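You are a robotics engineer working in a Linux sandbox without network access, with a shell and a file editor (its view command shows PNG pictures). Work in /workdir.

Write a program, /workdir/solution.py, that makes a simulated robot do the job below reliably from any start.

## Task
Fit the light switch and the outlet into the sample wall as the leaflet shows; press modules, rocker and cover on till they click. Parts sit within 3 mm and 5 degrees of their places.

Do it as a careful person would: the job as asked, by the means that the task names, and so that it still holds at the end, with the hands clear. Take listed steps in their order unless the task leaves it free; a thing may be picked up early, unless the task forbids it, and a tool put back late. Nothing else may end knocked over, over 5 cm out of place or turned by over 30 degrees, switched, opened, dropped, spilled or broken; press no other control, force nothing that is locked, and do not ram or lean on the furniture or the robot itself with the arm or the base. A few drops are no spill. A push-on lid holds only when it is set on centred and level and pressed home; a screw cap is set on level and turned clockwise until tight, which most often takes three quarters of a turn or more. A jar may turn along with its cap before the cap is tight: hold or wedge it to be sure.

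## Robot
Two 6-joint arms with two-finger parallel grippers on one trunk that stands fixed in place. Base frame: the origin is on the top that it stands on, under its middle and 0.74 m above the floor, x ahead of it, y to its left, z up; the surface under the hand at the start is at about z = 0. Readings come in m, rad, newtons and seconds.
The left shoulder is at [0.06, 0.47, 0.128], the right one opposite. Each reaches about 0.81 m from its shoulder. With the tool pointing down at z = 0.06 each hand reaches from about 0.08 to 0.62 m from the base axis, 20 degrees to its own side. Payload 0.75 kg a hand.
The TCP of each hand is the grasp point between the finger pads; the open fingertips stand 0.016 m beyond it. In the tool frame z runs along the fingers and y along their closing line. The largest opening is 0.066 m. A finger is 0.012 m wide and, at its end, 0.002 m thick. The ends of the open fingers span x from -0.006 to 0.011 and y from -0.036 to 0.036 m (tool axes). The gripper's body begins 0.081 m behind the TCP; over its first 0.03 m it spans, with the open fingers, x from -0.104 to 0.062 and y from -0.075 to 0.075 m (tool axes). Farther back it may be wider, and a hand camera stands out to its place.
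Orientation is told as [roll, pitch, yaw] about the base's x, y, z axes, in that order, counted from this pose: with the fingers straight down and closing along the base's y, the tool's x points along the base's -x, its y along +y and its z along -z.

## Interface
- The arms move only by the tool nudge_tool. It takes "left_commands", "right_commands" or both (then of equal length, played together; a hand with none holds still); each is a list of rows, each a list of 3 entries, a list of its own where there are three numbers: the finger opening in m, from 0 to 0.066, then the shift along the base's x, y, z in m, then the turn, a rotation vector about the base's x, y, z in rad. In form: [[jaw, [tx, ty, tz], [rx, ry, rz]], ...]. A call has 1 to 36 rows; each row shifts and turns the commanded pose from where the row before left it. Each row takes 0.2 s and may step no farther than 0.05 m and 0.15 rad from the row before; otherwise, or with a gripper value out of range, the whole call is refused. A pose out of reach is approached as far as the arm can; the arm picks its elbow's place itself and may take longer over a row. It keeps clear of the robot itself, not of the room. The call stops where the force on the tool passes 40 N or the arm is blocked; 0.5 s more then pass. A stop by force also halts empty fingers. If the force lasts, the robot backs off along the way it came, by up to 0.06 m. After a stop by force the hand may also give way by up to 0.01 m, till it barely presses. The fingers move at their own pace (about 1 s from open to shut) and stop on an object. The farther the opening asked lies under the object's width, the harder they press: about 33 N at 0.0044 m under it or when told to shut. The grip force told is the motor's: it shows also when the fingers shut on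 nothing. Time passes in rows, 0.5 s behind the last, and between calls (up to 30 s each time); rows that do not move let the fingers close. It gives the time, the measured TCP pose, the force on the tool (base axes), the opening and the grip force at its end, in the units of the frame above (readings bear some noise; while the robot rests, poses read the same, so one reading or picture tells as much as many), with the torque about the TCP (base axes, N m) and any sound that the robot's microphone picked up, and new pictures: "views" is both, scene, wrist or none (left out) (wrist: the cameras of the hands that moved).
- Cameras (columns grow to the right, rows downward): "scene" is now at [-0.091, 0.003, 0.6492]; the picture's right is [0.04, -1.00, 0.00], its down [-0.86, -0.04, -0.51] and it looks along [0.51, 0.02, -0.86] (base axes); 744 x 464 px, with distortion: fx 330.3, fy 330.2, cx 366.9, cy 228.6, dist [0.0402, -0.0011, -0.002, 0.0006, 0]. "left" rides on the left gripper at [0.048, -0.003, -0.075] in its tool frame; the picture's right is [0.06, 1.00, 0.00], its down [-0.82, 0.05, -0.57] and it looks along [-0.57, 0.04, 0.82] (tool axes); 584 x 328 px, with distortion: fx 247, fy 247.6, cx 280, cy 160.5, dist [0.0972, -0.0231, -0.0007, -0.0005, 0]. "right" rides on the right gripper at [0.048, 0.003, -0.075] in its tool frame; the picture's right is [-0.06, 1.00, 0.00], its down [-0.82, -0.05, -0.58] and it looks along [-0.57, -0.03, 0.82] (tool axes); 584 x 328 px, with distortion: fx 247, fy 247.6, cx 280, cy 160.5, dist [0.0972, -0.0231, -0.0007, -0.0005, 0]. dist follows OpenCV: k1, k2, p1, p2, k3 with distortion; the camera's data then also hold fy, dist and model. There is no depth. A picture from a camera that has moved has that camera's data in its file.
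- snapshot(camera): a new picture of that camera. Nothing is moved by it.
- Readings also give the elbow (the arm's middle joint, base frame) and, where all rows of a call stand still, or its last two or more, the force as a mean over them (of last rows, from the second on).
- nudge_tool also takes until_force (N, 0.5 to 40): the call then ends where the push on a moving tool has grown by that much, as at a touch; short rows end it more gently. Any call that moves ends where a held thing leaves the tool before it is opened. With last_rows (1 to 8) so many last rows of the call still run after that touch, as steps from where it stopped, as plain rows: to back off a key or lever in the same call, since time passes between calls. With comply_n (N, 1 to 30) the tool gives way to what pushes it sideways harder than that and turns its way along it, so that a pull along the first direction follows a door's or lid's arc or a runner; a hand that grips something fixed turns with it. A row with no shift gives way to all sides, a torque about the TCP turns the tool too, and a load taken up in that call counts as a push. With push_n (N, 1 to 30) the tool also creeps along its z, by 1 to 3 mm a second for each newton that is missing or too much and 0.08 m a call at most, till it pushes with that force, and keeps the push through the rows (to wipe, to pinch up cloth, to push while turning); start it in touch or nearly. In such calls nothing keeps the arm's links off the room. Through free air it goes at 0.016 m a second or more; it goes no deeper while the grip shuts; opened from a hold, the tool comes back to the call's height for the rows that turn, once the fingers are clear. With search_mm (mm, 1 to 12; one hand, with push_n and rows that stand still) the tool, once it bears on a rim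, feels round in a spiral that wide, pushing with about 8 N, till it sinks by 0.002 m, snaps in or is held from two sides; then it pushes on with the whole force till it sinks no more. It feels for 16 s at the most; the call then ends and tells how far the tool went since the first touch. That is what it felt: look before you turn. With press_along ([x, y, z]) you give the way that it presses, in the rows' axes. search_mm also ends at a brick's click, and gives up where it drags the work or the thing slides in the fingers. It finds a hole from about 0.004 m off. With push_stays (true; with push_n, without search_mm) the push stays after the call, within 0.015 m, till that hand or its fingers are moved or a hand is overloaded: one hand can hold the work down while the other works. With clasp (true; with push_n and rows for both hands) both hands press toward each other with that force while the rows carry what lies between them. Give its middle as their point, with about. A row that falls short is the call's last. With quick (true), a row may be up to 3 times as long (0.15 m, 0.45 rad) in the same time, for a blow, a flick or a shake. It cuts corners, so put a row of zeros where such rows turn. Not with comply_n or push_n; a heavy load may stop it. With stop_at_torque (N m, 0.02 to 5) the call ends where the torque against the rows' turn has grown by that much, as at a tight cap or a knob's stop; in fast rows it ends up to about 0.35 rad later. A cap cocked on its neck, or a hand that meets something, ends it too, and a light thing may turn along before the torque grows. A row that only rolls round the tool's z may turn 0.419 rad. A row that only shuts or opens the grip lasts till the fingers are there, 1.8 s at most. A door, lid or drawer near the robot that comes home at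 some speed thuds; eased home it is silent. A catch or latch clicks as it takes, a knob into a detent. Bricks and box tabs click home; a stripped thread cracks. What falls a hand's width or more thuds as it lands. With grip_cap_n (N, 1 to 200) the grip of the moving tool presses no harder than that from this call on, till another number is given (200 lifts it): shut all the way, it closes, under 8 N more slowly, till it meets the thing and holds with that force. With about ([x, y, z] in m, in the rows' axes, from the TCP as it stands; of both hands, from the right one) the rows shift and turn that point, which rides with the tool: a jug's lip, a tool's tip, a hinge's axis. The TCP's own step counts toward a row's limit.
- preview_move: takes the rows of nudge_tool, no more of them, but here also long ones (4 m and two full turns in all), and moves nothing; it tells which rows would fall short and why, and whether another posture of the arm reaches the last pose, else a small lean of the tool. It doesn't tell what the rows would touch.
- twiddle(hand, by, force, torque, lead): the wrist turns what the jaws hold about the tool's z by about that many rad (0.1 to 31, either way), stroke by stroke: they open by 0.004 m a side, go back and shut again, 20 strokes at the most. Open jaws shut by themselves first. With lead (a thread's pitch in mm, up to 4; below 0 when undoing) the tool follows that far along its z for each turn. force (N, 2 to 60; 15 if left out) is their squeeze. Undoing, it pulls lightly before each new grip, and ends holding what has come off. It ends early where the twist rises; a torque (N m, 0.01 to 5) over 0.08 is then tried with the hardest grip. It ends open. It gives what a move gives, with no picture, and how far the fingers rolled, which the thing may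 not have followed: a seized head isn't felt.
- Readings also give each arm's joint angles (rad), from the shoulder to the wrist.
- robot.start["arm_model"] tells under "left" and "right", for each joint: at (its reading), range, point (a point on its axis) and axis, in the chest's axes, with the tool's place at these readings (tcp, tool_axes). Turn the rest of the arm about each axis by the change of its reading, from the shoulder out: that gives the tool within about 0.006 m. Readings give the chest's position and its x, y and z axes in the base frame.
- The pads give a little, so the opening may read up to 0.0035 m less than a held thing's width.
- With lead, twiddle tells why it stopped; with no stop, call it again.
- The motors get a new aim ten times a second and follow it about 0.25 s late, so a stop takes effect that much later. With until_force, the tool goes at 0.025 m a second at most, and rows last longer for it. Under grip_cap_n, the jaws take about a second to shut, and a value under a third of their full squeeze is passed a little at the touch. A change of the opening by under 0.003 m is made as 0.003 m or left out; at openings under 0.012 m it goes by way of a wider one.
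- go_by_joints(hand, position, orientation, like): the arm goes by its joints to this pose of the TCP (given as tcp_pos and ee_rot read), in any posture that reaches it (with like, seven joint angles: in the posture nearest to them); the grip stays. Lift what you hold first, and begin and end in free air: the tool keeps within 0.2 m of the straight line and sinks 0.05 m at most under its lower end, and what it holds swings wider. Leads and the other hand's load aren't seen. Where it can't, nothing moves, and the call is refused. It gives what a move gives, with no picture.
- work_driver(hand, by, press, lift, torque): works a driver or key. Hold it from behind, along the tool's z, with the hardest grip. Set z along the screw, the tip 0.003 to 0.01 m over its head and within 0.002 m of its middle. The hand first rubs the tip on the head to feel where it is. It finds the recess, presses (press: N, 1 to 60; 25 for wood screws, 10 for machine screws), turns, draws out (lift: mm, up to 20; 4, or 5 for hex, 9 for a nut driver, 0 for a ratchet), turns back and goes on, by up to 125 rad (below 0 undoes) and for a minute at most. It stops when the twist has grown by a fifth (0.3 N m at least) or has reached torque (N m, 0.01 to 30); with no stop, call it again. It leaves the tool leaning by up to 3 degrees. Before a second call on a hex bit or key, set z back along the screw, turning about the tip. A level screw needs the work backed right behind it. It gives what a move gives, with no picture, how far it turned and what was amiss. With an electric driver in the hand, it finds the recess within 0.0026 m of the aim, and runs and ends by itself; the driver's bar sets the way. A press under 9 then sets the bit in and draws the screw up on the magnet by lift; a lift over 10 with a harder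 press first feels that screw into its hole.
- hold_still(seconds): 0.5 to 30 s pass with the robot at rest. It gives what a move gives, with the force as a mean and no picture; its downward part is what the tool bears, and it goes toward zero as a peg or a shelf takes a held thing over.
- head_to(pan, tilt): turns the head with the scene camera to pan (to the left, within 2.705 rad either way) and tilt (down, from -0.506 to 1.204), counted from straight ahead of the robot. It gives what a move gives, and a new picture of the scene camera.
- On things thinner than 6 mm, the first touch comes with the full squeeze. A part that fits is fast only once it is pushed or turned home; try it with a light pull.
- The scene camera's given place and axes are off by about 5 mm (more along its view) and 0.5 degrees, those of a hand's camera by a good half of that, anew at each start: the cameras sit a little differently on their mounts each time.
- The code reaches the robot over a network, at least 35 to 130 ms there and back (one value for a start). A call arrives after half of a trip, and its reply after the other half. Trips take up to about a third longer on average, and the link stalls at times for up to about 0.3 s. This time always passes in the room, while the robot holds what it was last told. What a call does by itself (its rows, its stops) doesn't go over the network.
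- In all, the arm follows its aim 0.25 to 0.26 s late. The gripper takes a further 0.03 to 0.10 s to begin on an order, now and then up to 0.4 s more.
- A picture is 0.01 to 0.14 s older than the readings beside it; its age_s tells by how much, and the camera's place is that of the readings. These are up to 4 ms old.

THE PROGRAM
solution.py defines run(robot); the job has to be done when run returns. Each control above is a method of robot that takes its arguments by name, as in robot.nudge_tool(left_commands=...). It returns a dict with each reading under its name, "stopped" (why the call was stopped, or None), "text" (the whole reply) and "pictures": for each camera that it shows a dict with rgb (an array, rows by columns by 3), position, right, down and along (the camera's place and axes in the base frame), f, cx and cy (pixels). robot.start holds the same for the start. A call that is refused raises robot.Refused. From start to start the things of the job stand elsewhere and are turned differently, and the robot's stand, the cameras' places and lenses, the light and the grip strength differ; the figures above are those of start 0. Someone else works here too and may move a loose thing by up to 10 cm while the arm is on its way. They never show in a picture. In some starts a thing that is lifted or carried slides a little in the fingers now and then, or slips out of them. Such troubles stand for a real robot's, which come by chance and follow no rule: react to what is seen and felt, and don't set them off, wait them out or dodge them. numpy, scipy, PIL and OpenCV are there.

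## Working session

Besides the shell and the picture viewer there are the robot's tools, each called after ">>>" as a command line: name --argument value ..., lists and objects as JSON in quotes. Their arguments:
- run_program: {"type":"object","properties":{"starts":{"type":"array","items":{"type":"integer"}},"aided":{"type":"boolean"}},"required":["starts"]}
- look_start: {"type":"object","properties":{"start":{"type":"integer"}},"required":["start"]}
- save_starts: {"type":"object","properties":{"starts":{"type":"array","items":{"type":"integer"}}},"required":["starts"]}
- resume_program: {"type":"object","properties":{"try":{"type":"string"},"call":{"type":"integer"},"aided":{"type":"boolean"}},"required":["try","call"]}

Start 0 reads:
clock: 0.0
left_tcp_pos: [0.3439, 0.0789, 0.2274]
left_ee_rot: [0.017, 0.014, -0.005]
left_force: [0.9, 0.3, -0.1]
left_moment: [-0.01, 0.03, -0.02]
left_grip_width: 0.066
left_grasp_force: 0.1
left_joint angles: [0.942, 0.494, 0.0, 0.864, 0.002, 1.806, 0.937]
left_elbow: [0.1739, 0.3121, 0.3639]
right_tcp_pos: [0.353, -0.2711, 0.2664]
right_ee_rot: [-0.009, 0.017, 0.004]
right_force: [-0.4, 0.0, -0.5]
right_moment: [0.0, -0.04, 0.02]
right_grip_width: 0.066
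right_grasp_force: 0.0
right_joint angles: [0.595, 0.002, 0.0, 1.44, 0.003, 1.717, 0.592]
right_elbow: [0.1101, -0.4361, 0.428]
chest position: [-0.0, 0.0002, 0.1278]
chest axes: [[1.0, 0.0004, 0.0], [-0.0004, 1.0, 0.0], [0.0, 0.0, 1.0]]
head pan, tilt: [0.044, 1.037]
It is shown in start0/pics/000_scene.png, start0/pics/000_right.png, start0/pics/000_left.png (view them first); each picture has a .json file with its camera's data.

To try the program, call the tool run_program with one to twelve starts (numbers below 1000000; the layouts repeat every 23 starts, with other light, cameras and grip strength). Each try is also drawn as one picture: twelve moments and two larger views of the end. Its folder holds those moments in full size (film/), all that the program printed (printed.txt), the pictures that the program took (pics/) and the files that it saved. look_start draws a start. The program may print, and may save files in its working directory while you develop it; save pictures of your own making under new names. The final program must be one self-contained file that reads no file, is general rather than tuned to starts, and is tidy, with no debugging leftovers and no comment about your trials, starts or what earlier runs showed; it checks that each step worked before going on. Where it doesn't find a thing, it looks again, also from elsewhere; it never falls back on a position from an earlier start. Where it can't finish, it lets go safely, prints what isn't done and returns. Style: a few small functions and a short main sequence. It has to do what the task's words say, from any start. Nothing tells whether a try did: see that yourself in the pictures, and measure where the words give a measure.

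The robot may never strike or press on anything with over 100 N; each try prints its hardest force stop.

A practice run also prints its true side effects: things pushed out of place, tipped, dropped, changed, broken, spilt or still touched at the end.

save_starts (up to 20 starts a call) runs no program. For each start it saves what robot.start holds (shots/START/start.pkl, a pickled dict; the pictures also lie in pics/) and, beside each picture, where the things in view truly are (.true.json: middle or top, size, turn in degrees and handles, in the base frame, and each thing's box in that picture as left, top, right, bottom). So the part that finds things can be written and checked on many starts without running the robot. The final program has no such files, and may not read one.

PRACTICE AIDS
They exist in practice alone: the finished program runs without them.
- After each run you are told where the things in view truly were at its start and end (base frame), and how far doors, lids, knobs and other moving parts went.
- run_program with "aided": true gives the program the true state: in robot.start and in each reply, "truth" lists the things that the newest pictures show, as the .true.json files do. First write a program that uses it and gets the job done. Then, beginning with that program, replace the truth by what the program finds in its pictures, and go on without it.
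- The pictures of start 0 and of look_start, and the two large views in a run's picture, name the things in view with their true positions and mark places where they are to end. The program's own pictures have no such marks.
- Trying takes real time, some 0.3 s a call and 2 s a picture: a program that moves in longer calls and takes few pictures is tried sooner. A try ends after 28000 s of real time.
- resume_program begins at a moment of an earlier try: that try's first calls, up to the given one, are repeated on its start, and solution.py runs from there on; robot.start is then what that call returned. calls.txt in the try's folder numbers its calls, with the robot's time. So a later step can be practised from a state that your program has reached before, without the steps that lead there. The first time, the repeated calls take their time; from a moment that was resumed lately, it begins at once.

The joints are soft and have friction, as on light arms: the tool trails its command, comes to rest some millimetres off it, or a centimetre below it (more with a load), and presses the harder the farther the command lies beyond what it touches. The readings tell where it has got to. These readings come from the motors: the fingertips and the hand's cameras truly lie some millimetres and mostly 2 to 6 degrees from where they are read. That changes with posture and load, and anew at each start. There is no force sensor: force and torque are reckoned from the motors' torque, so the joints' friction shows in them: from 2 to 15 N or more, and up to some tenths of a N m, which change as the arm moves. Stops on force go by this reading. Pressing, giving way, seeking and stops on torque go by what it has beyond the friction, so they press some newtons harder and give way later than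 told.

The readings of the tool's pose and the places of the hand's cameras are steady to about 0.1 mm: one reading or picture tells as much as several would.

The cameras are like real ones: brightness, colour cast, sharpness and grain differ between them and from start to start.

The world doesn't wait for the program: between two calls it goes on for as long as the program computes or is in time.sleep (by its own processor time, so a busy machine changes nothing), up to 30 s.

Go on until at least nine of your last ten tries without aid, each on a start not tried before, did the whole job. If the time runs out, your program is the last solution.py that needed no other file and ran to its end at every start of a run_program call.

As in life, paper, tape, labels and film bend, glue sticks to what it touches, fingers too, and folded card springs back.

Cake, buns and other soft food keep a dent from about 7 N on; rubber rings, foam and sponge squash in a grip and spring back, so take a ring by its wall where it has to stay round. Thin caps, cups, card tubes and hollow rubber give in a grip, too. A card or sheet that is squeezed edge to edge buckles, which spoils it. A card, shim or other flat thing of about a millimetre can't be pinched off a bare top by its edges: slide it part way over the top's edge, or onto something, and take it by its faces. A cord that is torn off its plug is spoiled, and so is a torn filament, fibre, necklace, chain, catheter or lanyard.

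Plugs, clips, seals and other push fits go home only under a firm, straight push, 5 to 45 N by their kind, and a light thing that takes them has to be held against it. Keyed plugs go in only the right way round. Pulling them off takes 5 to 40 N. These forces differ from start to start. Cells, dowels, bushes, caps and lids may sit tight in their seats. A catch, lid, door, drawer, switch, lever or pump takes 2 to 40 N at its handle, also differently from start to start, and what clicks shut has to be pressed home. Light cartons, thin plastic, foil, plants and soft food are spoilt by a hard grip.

```bash
cd /workdir; ls -laR . | head -50; cat start0/pics/*.json; nproc; python3 -V
```

```text
.:
total 16
drwxr-xr-x  4 agent agent 4096 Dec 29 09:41 .
drwxr-xr-x 22 root  root  4096 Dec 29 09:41 ..
drwxr-xr-x  2 agent agent 4096 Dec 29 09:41 pics
drwxr-xr-x  3 agent agent 4096 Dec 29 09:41 start0

./pics:
total 8
drwxr-xr-x 2 agent agent 4096 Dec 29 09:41 .
drwxr-xr-x 4 agent agent 4096 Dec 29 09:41 ..

./start0:
total 12
drwxr-xr-x 3 agent agent 4096 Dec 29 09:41 .
drwxr-xr-x 4 agent agent 4096 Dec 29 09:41 ..
drwxr-xr-x 2 agent agent 4096 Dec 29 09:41 pics

./start0/pics:
total 976
drwxr-xr-x 2 agent agent   4096 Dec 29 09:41 .
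drwxr-xr-x 3 agent agent   4096 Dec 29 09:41 ..
-rw-r--r-- 1 agent agent    278 Jan  1  1970 000_left.json
-rw-r--r-- 1 agent agent 223371 Jan  1  1970 000_left.png
-rw-r--r-- 1 agent agent    277 Jan  1  1970 000_right.json
-rw-r--r-- 1 agent agent 229015 Jan  1  1970 000_right.png
-rw-r--r-- 1 agent agent    274 Jan  1  1970 000_scene.json
-rw-r--r-- 1 agent agent 520682 Jan  1  1970 000_scene.png
{"position": [0.2963, 0.0743, 0.3029], "right": [-0.0563, 0.9982, 0.0191], "down": [0.8246, 0.0357, 0.5646], "along": [0.5629, 0.0476, -0.8251], "f": 247.0, "cx": 280.0, "cy": 160.5, "fy": 247.6, "dist": [0.0972, -0.0231, -0.0007, -0.0005, 0], "model": "radial", "age_s": 0.031}{"position": [0.3073, -0.2672, 0.3426], "right": [0.0542, 0.9985, -0.0086], "down": [0.8261, -0.04, 0.5622], "along": [0.561, -0.0375, -0.827], "f": 247.0, "cx": 280.0, "cy": 160.5, "fy": 247.6, "dist": [0.0972, -0.0231, -0.0007, -0.0005, 0], "model": "radial", "age_s": 0.047}{"position": [-0.091, 0.003, 0.6492], "right": [0.0434, -0.9991, 0.0], "down": [-0.8602, -0.0374, -0.5086], "along": [0.5081, 0.0221, -0.861], "f": 330.3, "cx": 366.9, "cy": 228.6, "fy": 330.2, "dist": [0.0402, -0.0011, -0.002, 0.0006, 0], "model": "radial", "age_s": 0.029}2
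Python 3.13.15
```

View /workdir/start0/pics/000_scene.png

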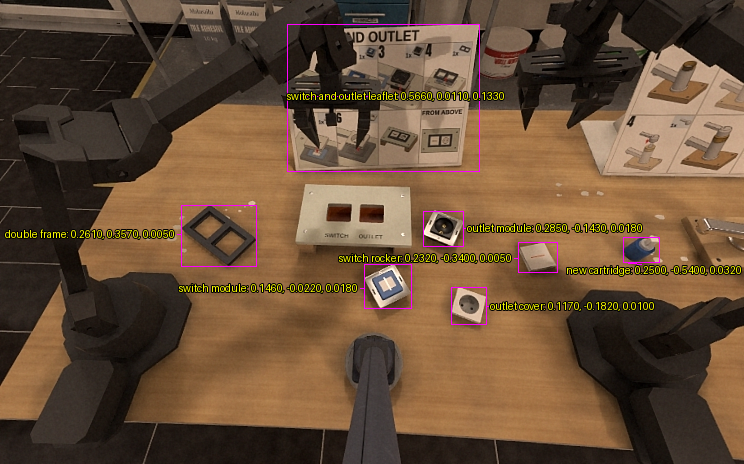

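View /workdir/start0/pics/000_left.png

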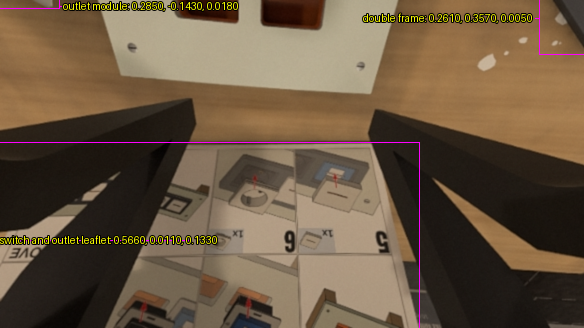

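View /workdir/start0/pics/000_right.png

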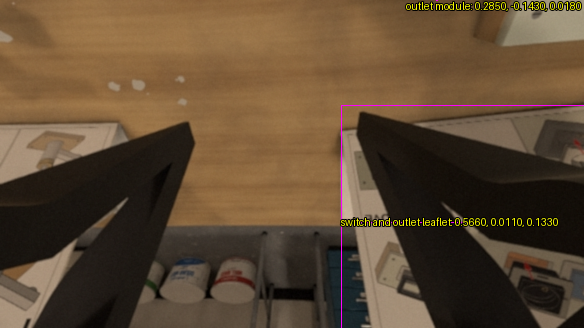

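>>> save_starts --starts '[0,1,2,3,4,5,6,7,8,9,10,11,12,13,14,15,16,17,18,19]'

```text
shots/0: start.pkl, pics/000_scene.true.json, pics/000_right.true.json, pics/000_left.true.json
shots/1: start.pkl, pics/000_scene.true.json, pics/000_right.true.json, pics/000_left.true.json
shots/2: start.pkl, pics/000_scene.true.json, pics/000_right.true.json, pics/000_left.true.json
shots/3: start.pkl, pics/000_scene.true.json, pics/000_right.true.json, pics/000_left.true.json
shots/4: start.pkl, pics/000_scene.true.json, pics/000_right.true.json, pics/000_left.true.json
shots/5: start.pkl, pics/000_scene.true.json, pics/000_right.true.json, pics/000_left.true.json
shots/6: start.pkl, pics/000_scene.true.json, pics/000_right.true.json, pics/000_left.true.json
shots/7: start.pkl, pics/000_scene.true.json, pics/000_right.true.json, pics/000_left.true.json
shots/8: start.pkl, pics/000_scene.true.json, pics/000_right.true.json, pics/000_left.true.json
shots/9: start.pkl, pics/000_scene.true.json, pics/000_right.true.json, pics/000_left.true.json
shots/10: start.pkl, pics/000_scene.true.json, pics/000_right.true.json, pics/000_left.true.json
shots/11: start.pkl, pics/000_scene.true.json, pics/000_right.true.json, pics/000_left.true.json
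shots/12: start.pkl, pics/000_scene.true.json, pics/000_right.true.json, pics/000_left.true.json
shots/13: start.pkl, pics/000_scene.true.json, pics/000_right.true.json, pics/000_left.true.json
shots/14: start.pkl, pics/000_scene.true.json, pics/000_right.true.json, pics/000_left.true.json
shots/15: start.pkl, pics/000_scene.true.json, pics/000_right.true.json, pics/000_left.true.json
shots/16: start.pkl, pics/000_scene.true.json, pics/000_right.true.json, pics/000_left.true.json
shots/17: start.pkl, pics/000_scene.true.json, pics/000_right.true.json, pics/000_left.true.json
shots/18: start.pkl, pics/000_scene.true.json, pics/000_right.true.json, pics/000_left.true.json
shots/19: start.pkl, pics/000_scene.true.json, pics/000_right.true.json, pics/000_left.true.json
```

>>> look_start --start 1

```text
clock: 0.0
left_tcp_pos: [0.2871, 0.0171, 0.2263]
left_ee_rot: [0.022, 0.012, -0.009]
left_force: [0.9, -1.9, 1.2]
left_moment: [-0.01, -0.01, -0.01]
left_grip_width: 0.066
left_grasp_force: 0.1
left_joint angles: [1.107, 0.637, 0.0, 0.623, 0.002, 1.908, 1.098]
left_elbow: [0.161, 0.268, 0.3341]
right_tcp_pos: [0.3017, -0.2911, 0.3417]
right_ee_rot: [-0.011, 0.014, 0.0]
right_force: [-0.2, -0.2, 0.3]
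right_moment: [-0.04, 0.0, 0.02]
right_grip_width: 0.066
right_grasp_force: 0.0
right_joint angles: [0.639, -0.115, 0.0, 1.316, 0.0, 1.96, 0.637]
right_elbow: [0.0801, -0.455, 0.433]
chest position: [0.0, 0.0002, 0.1281]
chest axes: [[1.0, 0.0, 0.0], [0.0, 1.0, 0.0], [0.0, 0.0, 1.0]]
head pan, tilt: [-0.171, 1.11]
pictures: runs/002_start1/pics/000_scene.png, runs/002_start1/pics/000_right.png, runs/002_start1/pics/000_left.png
```

```bash
cd /workdir; ls shots/0 shots/0/pics; cat shots/0/pics/000_scene.true.json; echo; cat shots/1/pics/000_scene.true.json; python3 -c "
import pickle
s=pickle.load(open('shots/0/start.pkl','rb'))
for k,v in s.items():
    if k=='pictures':
        for c,p in v.items(): print(c,{a:(b if a!='rgb' else b.shape) for a,b in p.items()})
    else: print(k,':',v)
"; pip list 2>/dev/null
```

```text
shots/0:
pics
start.pkl

shots/0/pics:
000_left.json
000_left.png
000_left.true.json
000_right.json
000_right.png
000_right.true.json
000_scene.json
000_scene.png
000_scene.true.json
{"time_s": 0.0, "things": [{"name": "double frame", "centre": [0.261, 0.357, 0.005], "size": [0.152, 0.081, 0.01], "yaw": 56.0, "tilt": 0, "foot_top_z": [0.0, 0.011], "box": [181, 205, 256, 266]}, {"name": "switch module", "centre": [0.146, -0.022, 0.018], "size": [0.07, 0.07, 0.036], "yaw": 29.0, "tilt": 0, "foot_top_z": [0.0, 0.036], "box": [364, 264, 411, 308]}, {"name": "outlet module", "centre": [0.285, -0.143, 0.018], "size": [0.07, 0.07, 0.036], "yaw": -24.0, "tilt": 0, "foot_top_z": [0.0, 0.036], "box": [423, 211, 463, 246]}, {"name": "switch rocker", "centre": [0.232, -0.34, 0.005], "size": [0.055, 0.055, 0.01], "yaw": 104.0, "tilt": 0, "foot_top_z": [0.0, 0.011], "box": [518, 242, 557, 272]}, {"name": "outlet cover", "centre": [0.117, -0.182, 0.01], "size": [0.055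, 0.055, 0.02], "yaw": 71.0, "tilt": 0, "foot_top_z": [0.0, 0.02], "box": [451, 287, 486, 324]}, {"name": "switch and outlet leaflet", "centre": [0.566, 0.011, 0.133], "size": [0.42, 0.193, 0.265], "yaw": -86.0, "tilt": 0, "foot_top_z": [0.0, 0.265], "box": [287, 24, 479, 171]}, {"name": "new cartridge", "centre": [0.25, -0.54, 0.032], "size": [0.035, 0.035, 0.064], "yaw": -90.0, "tilt": 0, "foot_top_z": [0.0, 0.064], "box": [623, 237, 659, 262]}]}
{"time_s": 0.0, "things": [{"name": "double frame", "centre": [0.043, 0.188, 0.005], "size": [0.152, 0.081, 0.01], "yaw": -143.0, "tilt": 0, "foot_top_z": [0.0, 0.011], "box": [210, 285, 293, 372]}, {"name": "switch module", "centre": [0.338, 0.203, 0.018], "size": [0.07, 0.07, 0.036], "yaw": -140.0, "tilt": 0, "foot_top_z": [0.0, 0.036], "box": [218, 178, 261, 213]}, {"name": "outlet module", "centre": [0.3, -0.301, 0.018], "size": [0.07, 0.07, 0.036], "yaw": 10.0, "tilt": 0, "foot_top_z": [0.0, 0.036], "box": [438, 162, 476, 194]}, {"name": "switch rocker", "centre": [0.192, -0.261, 0.005], "size": [0.055, 0.055, 0.01], "yaw": 109.0, "tilt": 0, "foot_top_z": [0.0, 0.011], "box": [434, 208, 469, 239]}, {"name": "outlet cover", "centre": [0.407, -0.367, 0.01], "size": [0.055, 0.055, 0.02], "yaw": -48.0, "tilt": 0, "foot_top_z": [0.0, 0.02], "box": [453, 129, 483, 155]}, {"name": "switch and outlet leaflet", "centre": [0.565, -0.036, 0.133], "size": [0.42, 0.193, 0.265], "yaw": -91.0, "tilt": 0, "foot_top_z": [0.0, 0.265], "box": [210, -13, 418, 154]}]}stopped : None
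text : clock: 0.0
left_tcp_pos: [0.3439, 0.0789, 0.2274]
left_ee_rot: [0.017, 0.014, -0.005]
left_force: [0.9, 0.3, -0.1]
left_moment: [-0.01, 0.03, -0.02]
left_grip_width: 0.066
left_grasp_force: 0.1
left_joint angles: [0.942, 0.494, 0.0, 0.864, 0.002, 1.806, 0.937]
left_elbow: [0.1739, 0.3121, 0.3639]
right_tcp_pos: [0.353, -0.2711, 0.2664]
right_ee_rot: [-0.009, 0.017, 0.004]
right_force: [-0.4, 0.0, -0.5]
right_moment: [0.0, -0.04, 0.02]
right_grip_width: 0.066
right_grasp_force: 0.0
right_joint angles: [0.595, 0.002, 0.0, 1.44, 0.003, 1.717, 0.592]
right_elbow: [0.1101, -0.4361, 0.428]
chest position: [-0.0, 0.0002, 0.1278]
chest axes: [[1.0, 0.0004, 0.0], [-0.0004, 1.0, 0.0], [0.0, 0.0, 1.0]]
head pan, tilt: [0.044, 1.037]
clock : 0.0
left_tcp_pos : [0.3439, 0.0789, 0.2274]
left_ee_rot : [0.017, 0.014, -0.005]
left_force : [0.9, 0.3, -0.1]
left_moment : [-0.01, 0.03, -0.02]
left_grip_width : 0.066
left_grasp_force : 0.1
left_joint angles : [0.942, 0.494, 0.0, 0.864, 0.002, 1.806, 0.937]
left_elbow : [0.1739, 0.3121, 0.3639]
right_tcp_pos : [0.353, -0.2711, 0.2664]
right_ee_rot : [-0.009, 0.017, 0.004]
right_force : [-0.4, 0.0, -0.5]
right_moment : [0.0, -0.04, 0.02]
right_grip_width : 0.066
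right_grasp_force : 0.0
right_joint angles : [0.595, 0.002, 0.0, 1.44, 0.003, 1.717, 0.592]
right_elbow : [0.1101, -0.4361, 0.428]
chest position : [-0.0, 0.0002, 0.1278]
chest axes : [[1.0, 0.0004, 0.0], [-0.0004, 1.0, 0.0], [0.0, 0.0, 1.0]]
head pan, tilt : [0.044, 1.037]
scene {'position': array([-0.091 ,  0.003 ,  0.6492]), 'right': array([ 0.0434, -0.9991,  0.    ]), 'down': array([-0.8602, -0.0374, -0.5086]), 'along': array([ 0.5081,  0.0221, -0.861 ]), 'f': 330.3, 'cx': 366.9, 'cy': 228.6, 'fy': 330.2, 'dist': array([ 0.0402, -0.0011, -0.002 ,  0.0006,  0.    ]), 'model': 'radial', 'age_s': 0.029, 'rgb': (464, 744, 3)}
right {'position': array([ 0.3073, -0.2672,  0.3426]), 'right': array([ 0.0542,  0.9985, -0.0086]), 'down': array([ 0.8261, -0.04  ,  0.5622]), 'along': array([ 0.561 , -0.0375, -0.827 ]), 'f': 247.0, 'cx': 280.0, 'cy': 160.5, 'fy': 247.6, 'dist': array([ 0.0972, -0.0231, -0.0007, -0.0005,  0.    ]), 'model': 'radial', 'age_s': 0.047, 'rgb': (328, 584, 3)}
left {'position': array([0.2963, 0.0743, 0.3029]), 'right': array([-0.0563,  0.9982,  0.0191]), 'down': array([0.8246, 0.0357, 0.5646]), 'along': array([ 0.5629,  0.0476, -0.8251]), 'f': 247.0, 'cx': 280.0, 'cy': 160.5, 'fy': 247.6, 'dist': array([ 0.0972, -0.0231, -0.0007, -0.0005,  0.    ]), 'model': 'radial', 'age_s': 0.031, 'rgb': (328, 584, 3)}
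arm_model : {'left': {'at': [0.94283, 0.49463, 0.0, 0.86376, 0.00157, 1.80642, 0.93742], 'range': [[-3.05433, 3.05433], [-1.81514, 1.22173], [0.0, 0.0], [0.03491, 3.10669], [-3.05433, 3.05433], [-1.8326, 2.19911], [-3.05433, 3.05433]], 'point': [[0.06, 0.47, -0.048], [0.06, 0.47, 0.0], [0.06, 0.47, 0.0], [0.1744, 0.3124, 0.2358], [0.2893, 0.1541, 0.278], [0.3467, 0.075, 0.2991], [0.3452, 0.0769, 0.1944]], 'axis': [[0.0, 0.0, -1.0], [0.8092, 0.5875, 0.0], [0.0, 0.0, 0.0], [0.8092, 0.5875, 0.0], [-0.5743, 0.791, -0.2109], [0.8094, 0.5872, -0.0015], [0.0148, -0.0179, 0.9997]], 'slides': [False, False, False, False, False, False, False], 'tcp': [0.3438, 0.0786, 0.0994], 'tool_axes': [[-0.9999, 0.0048, 0.0141], [0.0051, 0.9998, 0.0178], [-0.014, 0.0179, -0.9997]]}, 'right': {'at': [0.59533, 0.00244, 0.0, 1.44059, 0.00279, 1.71775, 0.59132], 'range': [[-3.05433, 3.05433], [-1.81514, 1.22173], [0.0, 0.0], [0.03491, 3.10669], [-3.05433, 3.05433], [-1.8326, 2.19911], [-3.05433, 3.05433]], 'point': [[0.06, -0.47, -0.048], [0.06, -0.47, 0.0], [0.06, -0.47, 0.0], [0.1099, -0.4362, 0.2999], [0.2741, -0.325, 0.3254], [0.3563, -0.2693, 0.3381], [0.3544, -0.2702, 0.2334]], 'axis': [[0.0, 0.0, 1.0], [-0.5608, 0.828, 0.0], [0.0, 0.0, 0.0], [-0.5608, 0.828, 0.0], [0.8212, 0.5562, 0.1274], [-0.5611, 0.8278, 0.0027], [-0.0174, -0.0085, -0.9998]], 'slides': [False, False, False, False, False, False, False], 'tcp': [0.3529, -0.271, 0.1384], 'tool_axes': [[-0.9999, -0.0035, 0.0166], [-0.0036, 1.0, -0.0084], [-0.0166, -0.0085, -0.9998]]}}
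```

View /workdir/runs/002_start1/pics/000_scene.png

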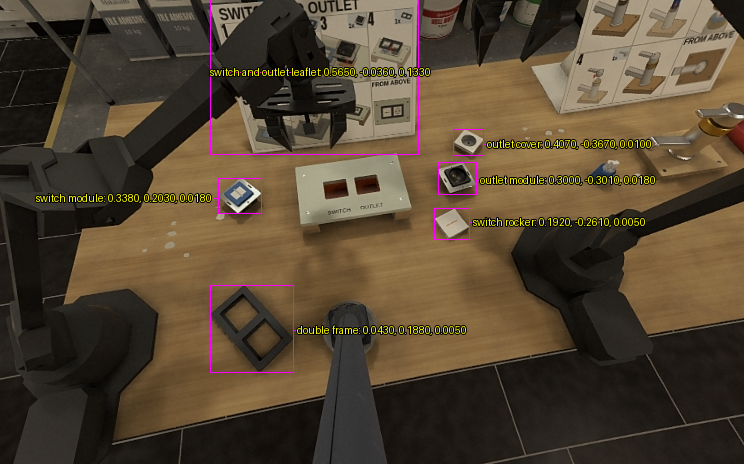

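>>> save_starts --starts '[20,21,22,23,24,25,26,27,28,29,30,31,32,33,34,35,36,37,38,39]'

```text
shots/20: start.pkl, pics/000_scene.true.json, pics/000_right.true.json, pics/000_left.true.json
shots/21: start.pkl, pics/000_scene.true.json, pics/000_right.true.json, pics/000_left.true.json
shots/22: start.pkl, pics/000_scene.true.json, pics/000_right.true.json, pics/000_left.true.json
shots/23: start.pkl, pics/000_scene.true.json, pics/000_right.true.json, pics/000_left.true.json
shots/24: start.pkl, pics/000_scene.true.json, pics/000_right.true.json, pics/000_left.true.json
shots/25: start.pkl, pics/000_scene.true.json, pics/000_right.true.json, pics/000_left.true.json
shots/26: start.pkl, pics/000_scene.true.json, pics/000_right.true.json, pics/000_left.true.json
shots/27: start.pkl, pics/000_scene.true.json, pics/000_right.true.json, pics/000_left.true.json
shots/28: start.pkl, pics/000_scene.true.json, pics/000_right.true.json, pics/000_left.true.json
shots/29: start.pkl, pics/000_scene.true.json, pics/000_right.true.json, pics/000_left.true.json
shots/30: start.pkl, pics/000_scene.true.json, pics/000_right.true.json, pics/000_left.true.json
shots/31: start.pkl, pics/000_scene.true.json, pics/000_right.true.json, pics/000_left.true.json
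shots/32: start.pkl, pics/000_scene.true.json, pics/000_right.true.json, pics/000_left.true.json
shots/33: start.pkl, pics/000_scene.true.json, pics/000_right.true.json, pics/000_left.true.json
shots/34: start.pkl, pics/000_scene.true.json, pics/000_right.true.json, pics/000_left.true.json
shots/35: start.pkl, pics/000_scene.true.json, pics/000_right.true.json, pics/000_left.true.json
shots/36: start.pkl, pics/000_scene.true.json, pics/000_right.true.json, pics/000_left.true.json
shots/37: start.pkl, pics/000_scene.true.json, pics/000_right.true.json, pics/000_left.true.json
shots/38: start.pkl, pics/000_scene.true.json, pics/000_right.true.json, pics/000_left.true.json
shots/39: start.pkl, pics/000_scene.true.json, pics/000_right.true.json, pics/000_left.true.json
```

```bash
cd /workdir; mkdir -p dev; cat > dev/mont.py <<'E'
import pickle,numpy as np,cv2,json
for k in range(4):
    ims=[]
    for i in range(k*6,k*6+6):
        s=pickle.load(open(f'shots/{i}/start.pkl','rb'))
        im=s['pictures']['scene']['rgb'][...,::-1].copy()
        cv2.putText(im,str(i),(5,25),0,0.8,(0,255,255),2)
        ims.append(im)
    cv2.imwrite(f'dev/m{k}.png',np.vstack([np.hstack(ims[j:j+2]) for j in (0,2,4)]))
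for i in range(25):
    t=json.load(open(f'shots/{i}/pics/000_scene.true.json'))
    print(i,' | '.join(f"{x['name'][-12:]} {x['centre'][0]:.2f},{x['centre'][1]:.2f},{x['yaw']:.0f}" for x in t['things']))
E
python3 dev/mont.py; python3 -c "
import cv2,scipy,numpy;print(cv2.__version__,scipy.__version__,numpy.__version__)"
```

```text
0 double frame 0.26,0.36,56 | witch module 0.15,-0.02,29 | utlet module 0.28,-0.14,-24 | witch rocker 0.23,-0.34,104 | outlet cover 0.12,-0.18,71 | tlet leaflet 0.57,0.01,-86 | ew cartridge 0.25,-0.54,-90
1 double frame 0.04,0.19,-143 | witch module 0.34,0.20,-140 | utlet module 0.30,-0.30,10 | witch rocker 0.19,-0.26,109 | outlet cover 0.41,-0.37,-48 | tlet leaflet 0.56,-0.04,-91
2 double frame 0.30,0.33,8 | witch module 0.19,0.08,-105 | utlet module 0.43,-0.15,-72 | witch rocker 0.14,-0.29,-109 | outlet cover 0.02,-0.21,-9 | tlet leaflet 0.53,0.17,-96 | ew cartridge 0.25,-0.54,-90
3 double frame 0.18,0.20,-101 | witch module 0.37,0.19,101 | utlet module 0.42,-0.28,162 | witch rocker 0.13,-0.05,97 | outlet cover 0.37,-0.38,56 | tlet leaflet 0.56,0.03,-94
4 double frame 0.16,0.16,109 | witch module 0.34,0.20,73 | utlet module 0.27,-0.27,-98 | witch rocker 0.09,-0.19,151 | outlet cover 0.28,-0.43,149 | tlet leaflet 0.54,-0.10,-97 | ew cartridge 0.25,-0.64,-90
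5 double frame 0.29,0.42,-1 | witch module 0.17,0.04,84 | utlet module 0.39,-0.22,-123 | witch rocker 0.10,-0.14,-98 | outlet cover 0.27,-0.22,87 | tlet leaflet 0.53,0.14,-101 | ew cartridge 0.25,-0.49,-90
6 double frame 0.15,0.27,164 | witch module 0.44,0.31,-149 | utlet module 0.33,-0.16,-70 | witch rocker 0.17,-0.12,-12 | outlet cover 0.21,-0.25,143 | tlet leaflet 0.57,0.00,-92
7 double frame 0.36,0.32,36 | witch module 0.10,-0.07,10 | utlet module 0.26,-0.22,84 | witch rocker 0.35,0.02,24 | outlet cover 0.21,-0.35,-56 | tlet leaflet 0.53,-0.06,-92
8 double frame 0.22,0.29,93 | witch module 0.43,0.29,51 | utlet module 0.34,-0.20,-173 | witch rocker 0.10,-0.13,28 | outlet cover 0.20,-0.33,-110 | tlet leaflet 0.55,-0.02,-82
9 double frame 0.08,0.21,60 | witch module 0.22,0.26,60 | utlet module 0.07,-0.26,-5 | witch rocker 0.30,-0.03,125 | outlet cover 0.30,-0.26,-106 | tlet leaflet 0.47,-0.07,-87
10 double frame 0.17,0.21,-11 | witch module 0.36,0.19,-26 | utlet module 0.36,-0.37,-149 | witch rocker 0.30,-0.27,-11 | outlet cover 0.21,-0.28,-21 | tlet leaflet 0.58,-0.15,-90 | ew cartridge 0.25,-0.64,-90
11 double frame 0.13,0.25,90 | witch module 0.28,0.22,-115 | utlet module 0.31,-0.30,165 | witch rocker 0.11,-0.31,-91 | outlet cover 0.17,-0.23,119 | tlet leaflet 0.47,-0.03,-91
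12 double frame 0.14,0.26,-115 | witch module 0.33,0.25,98 | utlet module 0.02,-0.14,-108 | witch rocker 0.20,-0.38,-66 | outlet cover 0.24,-0.19,67 | tlet leaflet 0.52,0.12,-92 | ew cartridge 0.20,-0.59,-90
13 double frame 0.17,0.18,113 | witch module 0.37,0.20,17 | utlet module 0.34,-0.36,107 | witch rocker 0.31,-0.23,179 | outlet cover 0.20,-0.28,-59 | tlet leaflet 0.54,-0.12,-96 | ew cartridge 0.25,-0.64,-90
14 double frame 0.15,0.24,-88 | witch module 0.35,0.15,-114 | utlet module 0.20,-0.24,34 | witch rocker 0.12,-0.03,80 | outlet cover 0.37,-0.37,61 | tlet leaflet 0.57,0.00,-90
15 double frame 0.27,0.48,-21 | witch module 0.42,0.46,163 | utlet module 0.26,-0.18,87 | witch rocker 0.34,-0.08,-118 | outlet cover 0.14,-0.15,-74 | tlet leaflet 0.56,0.13,-94
16 double frame 0.20,0.33,84 | witch module 0.39,0.26,-75 | utlet module 0.35,-0.21,-137 | witch rocker 0.13,-0.19,-11 | outlet cover 0.22,-0.33,-71 | tlet leaflet 0.56,0.05,-90 | ew cartridge 0.25,-0.54,-90
17 double frame 0.25,0.27,113 | witch module 0.14,0.10,66 | utlet module 0.40,-0.23,-107 | witch rocker 0.16,-0.12,-164 | outlet cover 0.04,-0.27,149 | tlet leaflet 0.58,0.02,-91
18 double frame 0.26,0.38,158 | witch module 0.17,0.24,76 | utlet module 0.09,0.09,-70 | witch rocker 0.15,-0.20,-101 | outlet cover 0.33,-0.14,114 | tlet leaflet 0.51,0.05,-94
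19 double frame 0.12,0.17,100 | witch module 0.36,0.16,-125 | utlet module 0.34,-0.25,-90 | witch rocker 0.23,-0.24,-115 | outlet cover 0.08,-0.23,34 | tlet leaflet 0.55,0.08,-92 | ew cartridge 0.25,-0.64,-90
20 double frame 0.21,0.19,39 | witch module 0.37,0.19,112 | utlet module 0.10,-0.11,154 | witch rocker 0.25,-0.25,125 | outlet cover 0.18,-0.36,133 | tlet leaflet 0.55,-0.04,-85
21 double frame 0.26,0.31,110 | witch module 0.39,0.19,-29 | utlet module 0.30,-0.23,-155 | witch rocker 0.32,-0.36,81 | outlet cover 0.39,-0.44,-27 | tlet leaflet 0.51,-0.12,-96 | ew cartridge 0.25,-0.64,-90
22 double frame 0.26,0.29,-73 | witch module 0.39,0.11,96 | utlet module 0.38,-0.25,-115 | witch rocker 0.15,-0.18,68 | outlet cover 0.12,-0.29,-41 | tlet leaflet 0.56,-0.10,-87 | ew cartridge 0.25,-0.64,-90
23 double frame 0.26,0.36,56 | witch module 0.15,-0.02,29 | utlet module 0.28,-0.14,-24 | witch rocker 0.23,-0.34,104 | outlet cover 0.12,-0.18,71 | tlet leaflet 0.57,0.01,-86 | ew cartridge 0.25,-0.54,-90
24 double frame 0.04,0.19,-143 | witch module 0.34,0.20,-140 | utlet module 0.30,-0.30,10 | witch rocker 0.19,-0.26,109 | outlet cover 0.41,-0.37,-48 | tlet leaflet 0.56,-0.04,-91
4.12.0 1.16.1 2.3.5
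```

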